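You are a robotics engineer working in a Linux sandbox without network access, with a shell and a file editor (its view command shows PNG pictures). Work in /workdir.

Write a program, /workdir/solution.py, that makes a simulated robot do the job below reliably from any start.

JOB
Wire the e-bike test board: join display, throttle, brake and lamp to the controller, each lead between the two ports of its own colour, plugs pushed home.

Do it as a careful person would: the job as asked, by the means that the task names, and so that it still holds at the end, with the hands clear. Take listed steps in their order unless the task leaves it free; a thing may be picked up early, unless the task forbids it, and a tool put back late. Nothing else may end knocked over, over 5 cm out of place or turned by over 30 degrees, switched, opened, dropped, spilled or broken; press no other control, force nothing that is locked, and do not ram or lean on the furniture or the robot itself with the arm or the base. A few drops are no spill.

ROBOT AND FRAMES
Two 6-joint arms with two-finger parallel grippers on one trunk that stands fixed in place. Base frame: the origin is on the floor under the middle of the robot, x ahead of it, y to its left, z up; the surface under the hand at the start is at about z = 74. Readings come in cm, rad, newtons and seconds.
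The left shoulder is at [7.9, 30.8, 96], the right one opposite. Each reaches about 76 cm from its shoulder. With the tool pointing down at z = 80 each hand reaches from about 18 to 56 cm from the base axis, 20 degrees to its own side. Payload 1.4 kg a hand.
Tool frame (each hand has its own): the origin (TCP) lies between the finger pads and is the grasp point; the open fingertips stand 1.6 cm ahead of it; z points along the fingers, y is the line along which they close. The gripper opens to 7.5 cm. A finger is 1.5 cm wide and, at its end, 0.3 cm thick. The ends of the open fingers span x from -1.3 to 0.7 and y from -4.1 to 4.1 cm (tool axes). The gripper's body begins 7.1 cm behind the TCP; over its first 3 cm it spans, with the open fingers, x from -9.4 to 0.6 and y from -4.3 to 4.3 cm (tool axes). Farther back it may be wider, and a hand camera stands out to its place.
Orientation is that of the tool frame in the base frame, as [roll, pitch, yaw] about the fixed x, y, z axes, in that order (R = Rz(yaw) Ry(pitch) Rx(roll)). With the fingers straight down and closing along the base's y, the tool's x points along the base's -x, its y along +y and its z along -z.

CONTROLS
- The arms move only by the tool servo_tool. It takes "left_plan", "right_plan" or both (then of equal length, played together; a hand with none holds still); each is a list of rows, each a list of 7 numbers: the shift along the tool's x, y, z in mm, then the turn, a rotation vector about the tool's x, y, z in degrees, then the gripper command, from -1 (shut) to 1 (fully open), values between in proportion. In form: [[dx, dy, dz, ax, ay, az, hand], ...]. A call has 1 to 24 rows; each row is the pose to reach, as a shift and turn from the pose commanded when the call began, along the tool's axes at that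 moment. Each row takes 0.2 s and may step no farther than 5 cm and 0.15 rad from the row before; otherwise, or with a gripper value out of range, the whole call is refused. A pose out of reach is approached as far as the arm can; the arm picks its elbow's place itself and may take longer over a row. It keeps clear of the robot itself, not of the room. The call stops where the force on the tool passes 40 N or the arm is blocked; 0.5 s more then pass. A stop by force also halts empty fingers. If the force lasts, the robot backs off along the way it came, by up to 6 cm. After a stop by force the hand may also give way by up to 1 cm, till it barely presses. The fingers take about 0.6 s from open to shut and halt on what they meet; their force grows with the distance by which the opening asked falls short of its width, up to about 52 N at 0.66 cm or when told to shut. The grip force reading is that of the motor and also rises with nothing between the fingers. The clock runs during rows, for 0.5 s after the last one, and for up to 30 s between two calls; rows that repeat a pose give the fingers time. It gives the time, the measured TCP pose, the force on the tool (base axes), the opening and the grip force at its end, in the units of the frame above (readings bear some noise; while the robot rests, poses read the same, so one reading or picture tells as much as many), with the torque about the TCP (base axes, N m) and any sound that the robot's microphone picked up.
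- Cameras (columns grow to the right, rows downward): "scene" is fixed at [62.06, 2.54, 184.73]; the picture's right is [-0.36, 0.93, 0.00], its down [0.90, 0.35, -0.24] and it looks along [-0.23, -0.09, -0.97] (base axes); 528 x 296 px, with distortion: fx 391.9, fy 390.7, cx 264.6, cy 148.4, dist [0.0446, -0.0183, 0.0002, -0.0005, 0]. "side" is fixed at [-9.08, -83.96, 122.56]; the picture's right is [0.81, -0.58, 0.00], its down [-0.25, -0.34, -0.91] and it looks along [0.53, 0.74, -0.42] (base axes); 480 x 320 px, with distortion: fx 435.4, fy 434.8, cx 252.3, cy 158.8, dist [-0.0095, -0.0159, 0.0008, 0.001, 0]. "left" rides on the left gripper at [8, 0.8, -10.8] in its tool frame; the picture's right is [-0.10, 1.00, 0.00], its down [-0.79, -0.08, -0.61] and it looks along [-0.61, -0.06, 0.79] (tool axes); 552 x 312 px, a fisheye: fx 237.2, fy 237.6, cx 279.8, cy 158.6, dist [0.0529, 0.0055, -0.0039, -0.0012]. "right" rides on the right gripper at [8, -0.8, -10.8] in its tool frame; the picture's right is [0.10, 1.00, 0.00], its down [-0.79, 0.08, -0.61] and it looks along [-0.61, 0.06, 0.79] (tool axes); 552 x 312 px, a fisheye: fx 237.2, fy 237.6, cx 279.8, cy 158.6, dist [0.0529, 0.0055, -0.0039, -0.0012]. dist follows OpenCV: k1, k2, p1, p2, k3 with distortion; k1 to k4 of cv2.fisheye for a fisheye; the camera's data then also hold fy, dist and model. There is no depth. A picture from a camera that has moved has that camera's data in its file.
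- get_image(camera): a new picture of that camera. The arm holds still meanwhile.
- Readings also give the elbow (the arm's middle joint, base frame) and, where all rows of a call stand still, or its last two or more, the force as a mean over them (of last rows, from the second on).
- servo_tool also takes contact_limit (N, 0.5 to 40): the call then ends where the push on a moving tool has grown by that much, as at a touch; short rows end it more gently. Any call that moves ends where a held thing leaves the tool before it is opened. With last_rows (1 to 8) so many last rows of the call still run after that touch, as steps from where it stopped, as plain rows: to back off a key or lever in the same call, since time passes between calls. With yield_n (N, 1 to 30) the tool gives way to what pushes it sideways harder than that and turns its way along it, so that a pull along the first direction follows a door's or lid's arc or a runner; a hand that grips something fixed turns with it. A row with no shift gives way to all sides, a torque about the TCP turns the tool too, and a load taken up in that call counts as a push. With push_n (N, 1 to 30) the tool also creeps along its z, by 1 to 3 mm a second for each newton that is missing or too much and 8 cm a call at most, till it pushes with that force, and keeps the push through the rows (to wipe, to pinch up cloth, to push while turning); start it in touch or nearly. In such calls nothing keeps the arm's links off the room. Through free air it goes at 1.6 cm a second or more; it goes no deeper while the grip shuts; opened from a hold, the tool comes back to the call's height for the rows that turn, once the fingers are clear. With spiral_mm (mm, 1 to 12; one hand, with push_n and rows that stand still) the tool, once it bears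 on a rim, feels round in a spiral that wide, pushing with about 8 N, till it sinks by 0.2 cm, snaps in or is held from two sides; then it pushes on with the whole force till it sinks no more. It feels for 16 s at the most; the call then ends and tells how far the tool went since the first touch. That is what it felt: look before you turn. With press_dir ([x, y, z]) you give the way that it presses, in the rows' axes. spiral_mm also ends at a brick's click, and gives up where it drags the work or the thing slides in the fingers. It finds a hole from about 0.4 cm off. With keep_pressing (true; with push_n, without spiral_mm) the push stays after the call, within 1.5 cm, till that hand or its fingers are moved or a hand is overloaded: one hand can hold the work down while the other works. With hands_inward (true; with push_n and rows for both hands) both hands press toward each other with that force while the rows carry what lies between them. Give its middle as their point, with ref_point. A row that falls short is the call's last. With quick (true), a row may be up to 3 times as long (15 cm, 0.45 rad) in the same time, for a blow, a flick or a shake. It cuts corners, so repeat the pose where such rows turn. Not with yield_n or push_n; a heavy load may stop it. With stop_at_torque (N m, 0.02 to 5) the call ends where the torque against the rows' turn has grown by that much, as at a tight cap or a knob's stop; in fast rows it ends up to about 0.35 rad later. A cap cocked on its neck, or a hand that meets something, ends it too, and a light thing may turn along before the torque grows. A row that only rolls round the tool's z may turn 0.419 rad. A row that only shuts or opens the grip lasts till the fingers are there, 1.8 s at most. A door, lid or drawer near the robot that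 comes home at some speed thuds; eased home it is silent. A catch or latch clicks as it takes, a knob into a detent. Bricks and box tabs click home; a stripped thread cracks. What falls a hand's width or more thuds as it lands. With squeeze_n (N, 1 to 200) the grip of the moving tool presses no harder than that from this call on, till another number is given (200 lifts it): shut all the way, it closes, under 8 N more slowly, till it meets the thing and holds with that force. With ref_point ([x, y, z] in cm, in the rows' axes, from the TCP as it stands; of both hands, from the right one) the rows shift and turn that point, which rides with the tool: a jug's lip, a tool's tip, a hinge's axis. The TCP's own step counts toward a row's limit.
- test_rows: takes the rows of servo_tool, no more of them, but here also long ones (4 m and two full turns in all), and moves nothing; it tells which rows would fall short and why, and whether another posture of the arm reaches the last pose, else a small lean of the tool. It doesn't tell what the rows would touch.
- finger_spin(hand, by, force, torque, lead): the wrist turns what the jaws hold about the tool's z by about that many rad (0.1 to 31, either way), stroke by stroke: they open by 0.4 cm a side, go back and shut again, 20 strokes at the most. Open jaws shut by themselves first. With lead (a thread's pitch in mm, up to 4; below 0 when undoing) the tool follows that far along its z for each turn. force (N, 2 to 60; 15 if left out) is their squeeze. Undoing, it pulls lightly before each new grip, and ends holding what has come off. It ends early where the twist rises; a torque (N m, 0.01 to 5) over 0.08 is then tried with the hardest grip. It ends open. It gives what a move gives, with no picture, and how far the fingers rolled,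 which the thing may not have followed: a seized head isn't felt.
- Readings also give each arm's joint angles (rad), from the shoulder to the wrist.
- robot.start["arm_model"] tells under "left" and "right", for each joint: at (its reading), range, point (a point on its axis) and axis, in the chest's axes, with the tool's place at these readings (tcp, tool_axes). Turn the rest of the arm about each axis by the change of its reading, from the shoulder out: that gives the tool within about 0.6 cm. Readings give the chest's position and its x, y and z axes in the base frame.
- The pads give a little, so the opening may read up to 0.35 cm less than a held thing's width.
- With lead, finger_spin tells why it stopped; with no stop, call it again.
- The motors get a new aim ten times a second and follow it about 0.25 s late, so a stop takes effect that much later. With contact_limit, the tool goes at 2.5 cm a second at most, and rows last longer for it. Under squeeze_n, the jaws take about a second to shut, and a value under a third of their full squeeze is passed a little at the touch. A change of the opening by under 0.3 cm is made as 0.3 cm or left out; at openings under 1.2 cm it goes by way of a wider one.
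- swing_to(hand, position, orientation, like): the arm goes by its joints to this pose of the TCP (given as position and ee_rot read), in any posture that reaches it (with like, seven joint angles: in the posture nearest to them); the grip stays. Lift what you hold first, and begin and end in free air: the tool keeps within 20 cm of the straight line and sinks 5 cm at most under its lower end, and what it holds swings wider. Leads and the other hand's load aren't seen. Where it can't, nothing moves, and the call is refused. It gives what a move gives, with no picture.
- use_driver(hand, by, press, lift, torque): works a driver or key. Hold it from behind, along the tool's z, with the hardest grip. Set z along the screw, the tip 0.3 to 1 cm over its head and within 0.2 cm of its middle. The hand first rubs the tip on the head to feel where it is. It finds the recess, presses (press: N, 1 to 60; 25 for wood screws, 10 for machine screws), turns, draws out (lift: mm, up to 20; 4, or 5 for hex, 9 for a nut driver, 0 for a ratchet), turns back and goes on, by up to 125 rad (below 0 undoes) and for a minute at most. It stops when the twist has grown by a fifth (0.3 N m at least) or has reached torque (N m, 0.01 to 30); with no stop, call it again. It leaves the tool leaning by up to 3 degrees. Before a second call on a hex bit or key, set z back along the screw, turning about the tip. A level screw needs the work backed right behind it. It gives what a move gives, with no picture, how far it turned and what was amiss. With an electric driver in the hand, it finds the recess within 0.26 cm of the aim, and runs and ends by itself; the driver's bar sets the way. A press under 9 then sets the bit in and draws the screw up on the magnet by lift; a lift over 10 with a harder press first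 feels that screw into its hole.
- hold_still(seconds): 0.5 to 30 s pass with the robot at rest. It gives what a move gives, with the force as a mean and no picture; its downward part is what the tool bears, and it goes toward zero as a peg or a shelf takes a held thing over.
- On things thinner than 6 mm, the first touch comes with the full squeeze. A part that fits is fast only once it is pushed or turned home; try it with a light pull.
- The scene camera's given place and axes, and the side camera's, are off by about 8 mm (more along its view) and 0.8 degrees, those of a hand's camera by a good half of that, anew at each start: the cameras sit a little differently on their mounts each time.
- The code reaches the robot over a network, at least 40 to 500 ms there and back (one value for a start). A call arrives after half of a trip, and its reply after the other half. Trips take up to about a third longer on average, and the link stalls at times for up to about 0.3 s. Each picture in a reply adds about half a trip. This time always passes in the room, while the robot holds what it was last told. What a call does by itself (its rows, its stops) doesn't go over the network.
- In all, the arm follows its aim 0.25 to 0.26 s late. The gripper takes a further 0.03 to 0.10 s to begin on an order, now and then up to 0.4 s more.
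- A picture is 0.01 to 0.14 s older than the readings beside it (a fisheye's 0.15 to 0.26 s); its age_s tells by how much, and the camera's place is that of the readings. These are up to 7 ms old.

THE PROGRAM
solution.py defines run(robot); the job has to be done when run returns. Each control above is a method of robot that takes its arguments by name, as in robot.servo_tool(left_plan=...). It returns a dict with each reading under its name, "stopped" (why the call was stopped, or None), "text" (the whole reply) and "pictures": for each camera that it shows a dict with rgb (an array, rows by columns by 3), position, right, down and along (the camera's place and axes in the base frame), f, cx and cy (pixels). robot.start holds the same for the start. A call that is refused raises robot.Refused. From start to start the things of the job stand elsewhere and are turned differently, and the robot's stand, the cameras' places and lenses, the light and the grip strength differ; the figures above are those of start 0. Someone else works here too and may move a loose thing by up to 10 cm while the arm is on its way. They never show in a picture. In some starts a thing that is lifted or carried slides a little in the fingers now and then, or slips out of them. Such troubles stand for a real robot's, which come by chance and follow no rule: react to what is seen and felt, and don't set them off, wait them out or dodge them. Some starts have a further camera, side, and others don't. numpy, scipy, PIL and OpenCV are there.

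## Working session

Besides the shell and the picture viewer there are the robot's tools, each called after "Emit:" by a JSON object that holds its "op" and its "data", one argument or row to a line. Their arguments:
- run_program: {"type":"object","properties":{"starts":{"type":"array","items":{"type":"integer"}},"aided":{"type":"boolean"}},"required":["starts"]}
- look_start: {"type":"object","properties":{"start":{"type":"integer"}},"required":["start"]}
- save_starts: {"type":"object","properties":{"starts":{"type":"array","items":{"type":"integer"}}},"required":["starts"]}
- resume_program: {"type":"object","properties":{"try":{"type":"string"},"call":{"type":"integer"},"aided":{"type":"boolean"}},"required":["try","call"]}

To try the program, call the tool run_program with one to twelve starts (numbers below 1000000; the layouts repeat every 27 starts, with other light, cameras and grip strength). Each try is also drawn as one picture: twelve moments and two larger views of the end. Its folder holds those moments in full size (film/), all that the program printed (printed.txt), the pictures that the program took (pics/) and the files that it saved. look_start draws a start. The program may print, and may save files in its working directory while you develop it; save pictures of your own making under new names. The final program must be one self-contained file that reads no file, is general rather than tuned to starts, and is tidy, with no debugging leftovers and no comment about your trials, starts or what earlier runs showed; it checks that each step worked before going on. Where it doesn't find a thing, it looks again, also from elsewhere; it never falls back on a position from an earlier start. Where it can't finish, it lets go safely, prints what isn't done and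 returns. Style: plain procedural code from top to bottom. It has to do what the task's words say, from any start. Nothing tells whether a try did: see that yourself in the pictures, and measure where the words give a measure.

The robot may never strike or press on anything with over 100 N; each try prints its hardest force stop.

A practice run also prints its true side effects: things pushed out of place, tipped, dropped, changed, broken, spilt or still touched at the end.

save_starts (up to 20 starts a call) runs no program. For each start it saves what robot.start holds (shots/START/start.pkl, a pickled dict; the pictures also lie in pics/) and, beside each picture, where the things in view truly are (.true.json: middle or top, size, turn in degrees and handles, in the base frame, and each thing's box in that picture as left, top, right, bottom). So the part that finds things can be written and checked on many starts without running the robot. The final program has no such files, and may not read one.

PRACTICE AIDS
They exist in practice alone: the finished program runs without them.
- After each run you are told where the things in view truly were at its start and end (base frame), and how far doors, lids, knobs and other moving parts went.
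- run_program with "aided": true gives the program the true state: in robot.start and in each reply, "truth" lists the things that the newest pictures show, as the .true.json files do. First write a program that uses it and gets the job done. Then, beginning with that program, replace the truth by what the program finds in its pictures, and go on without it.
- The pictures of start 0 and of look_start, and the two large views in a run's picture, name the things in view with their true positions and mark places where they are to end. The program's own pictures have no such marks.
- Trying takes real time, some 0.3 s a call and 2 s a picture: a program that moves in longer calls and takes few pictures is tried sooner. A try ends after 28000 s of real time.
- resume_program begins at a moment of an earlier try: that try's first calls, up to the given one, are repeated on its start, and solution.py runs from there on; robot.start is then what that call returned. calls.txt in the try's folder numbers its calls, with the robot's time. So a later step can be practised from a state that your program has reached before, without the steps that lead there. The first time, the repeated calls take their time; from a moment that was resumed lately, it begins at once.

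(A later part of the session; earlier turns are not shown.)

View /workdir/runs/034_start540333/film.png

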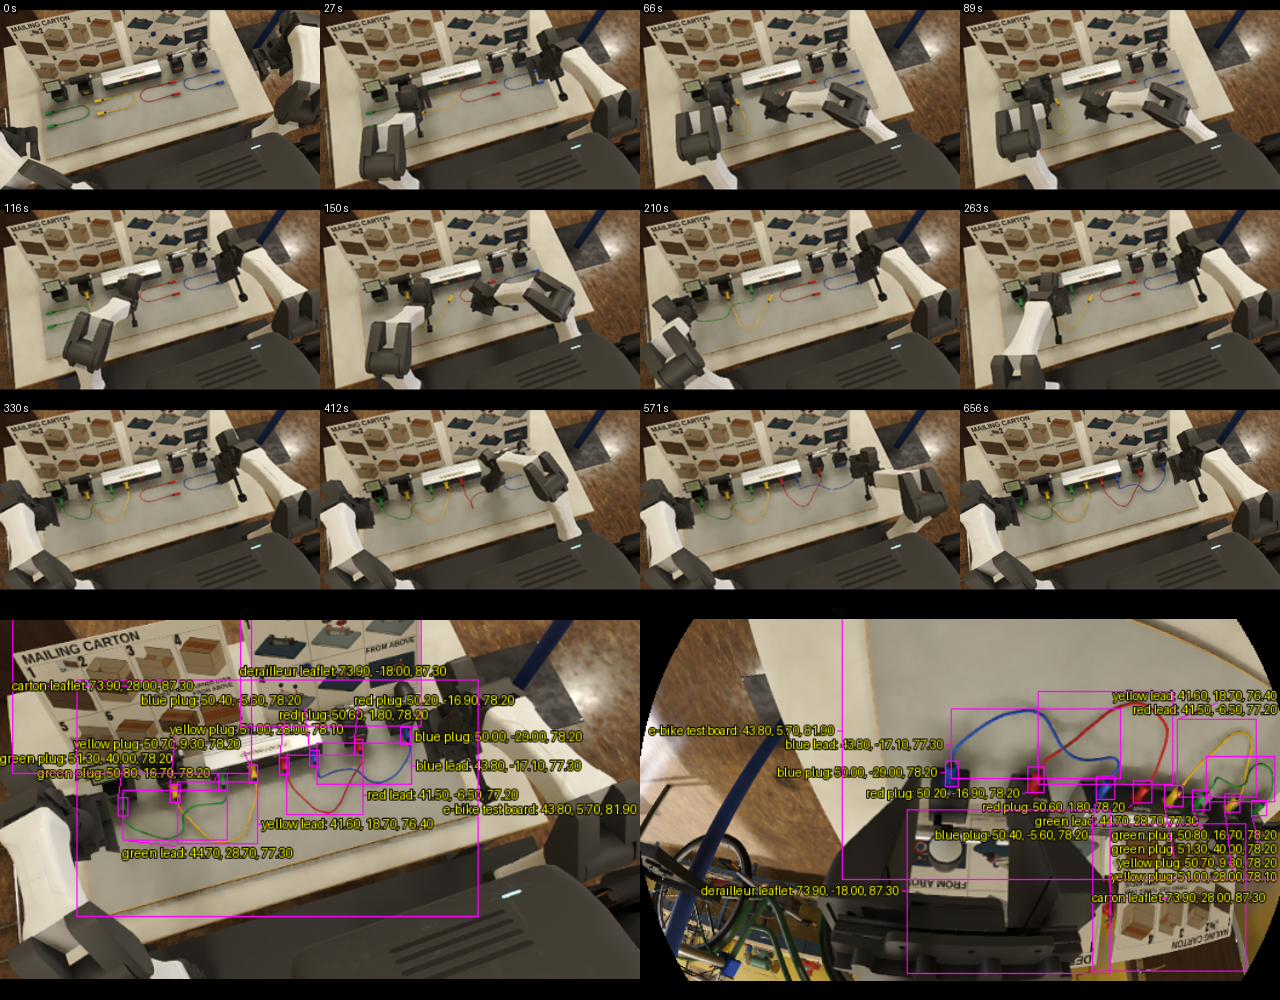

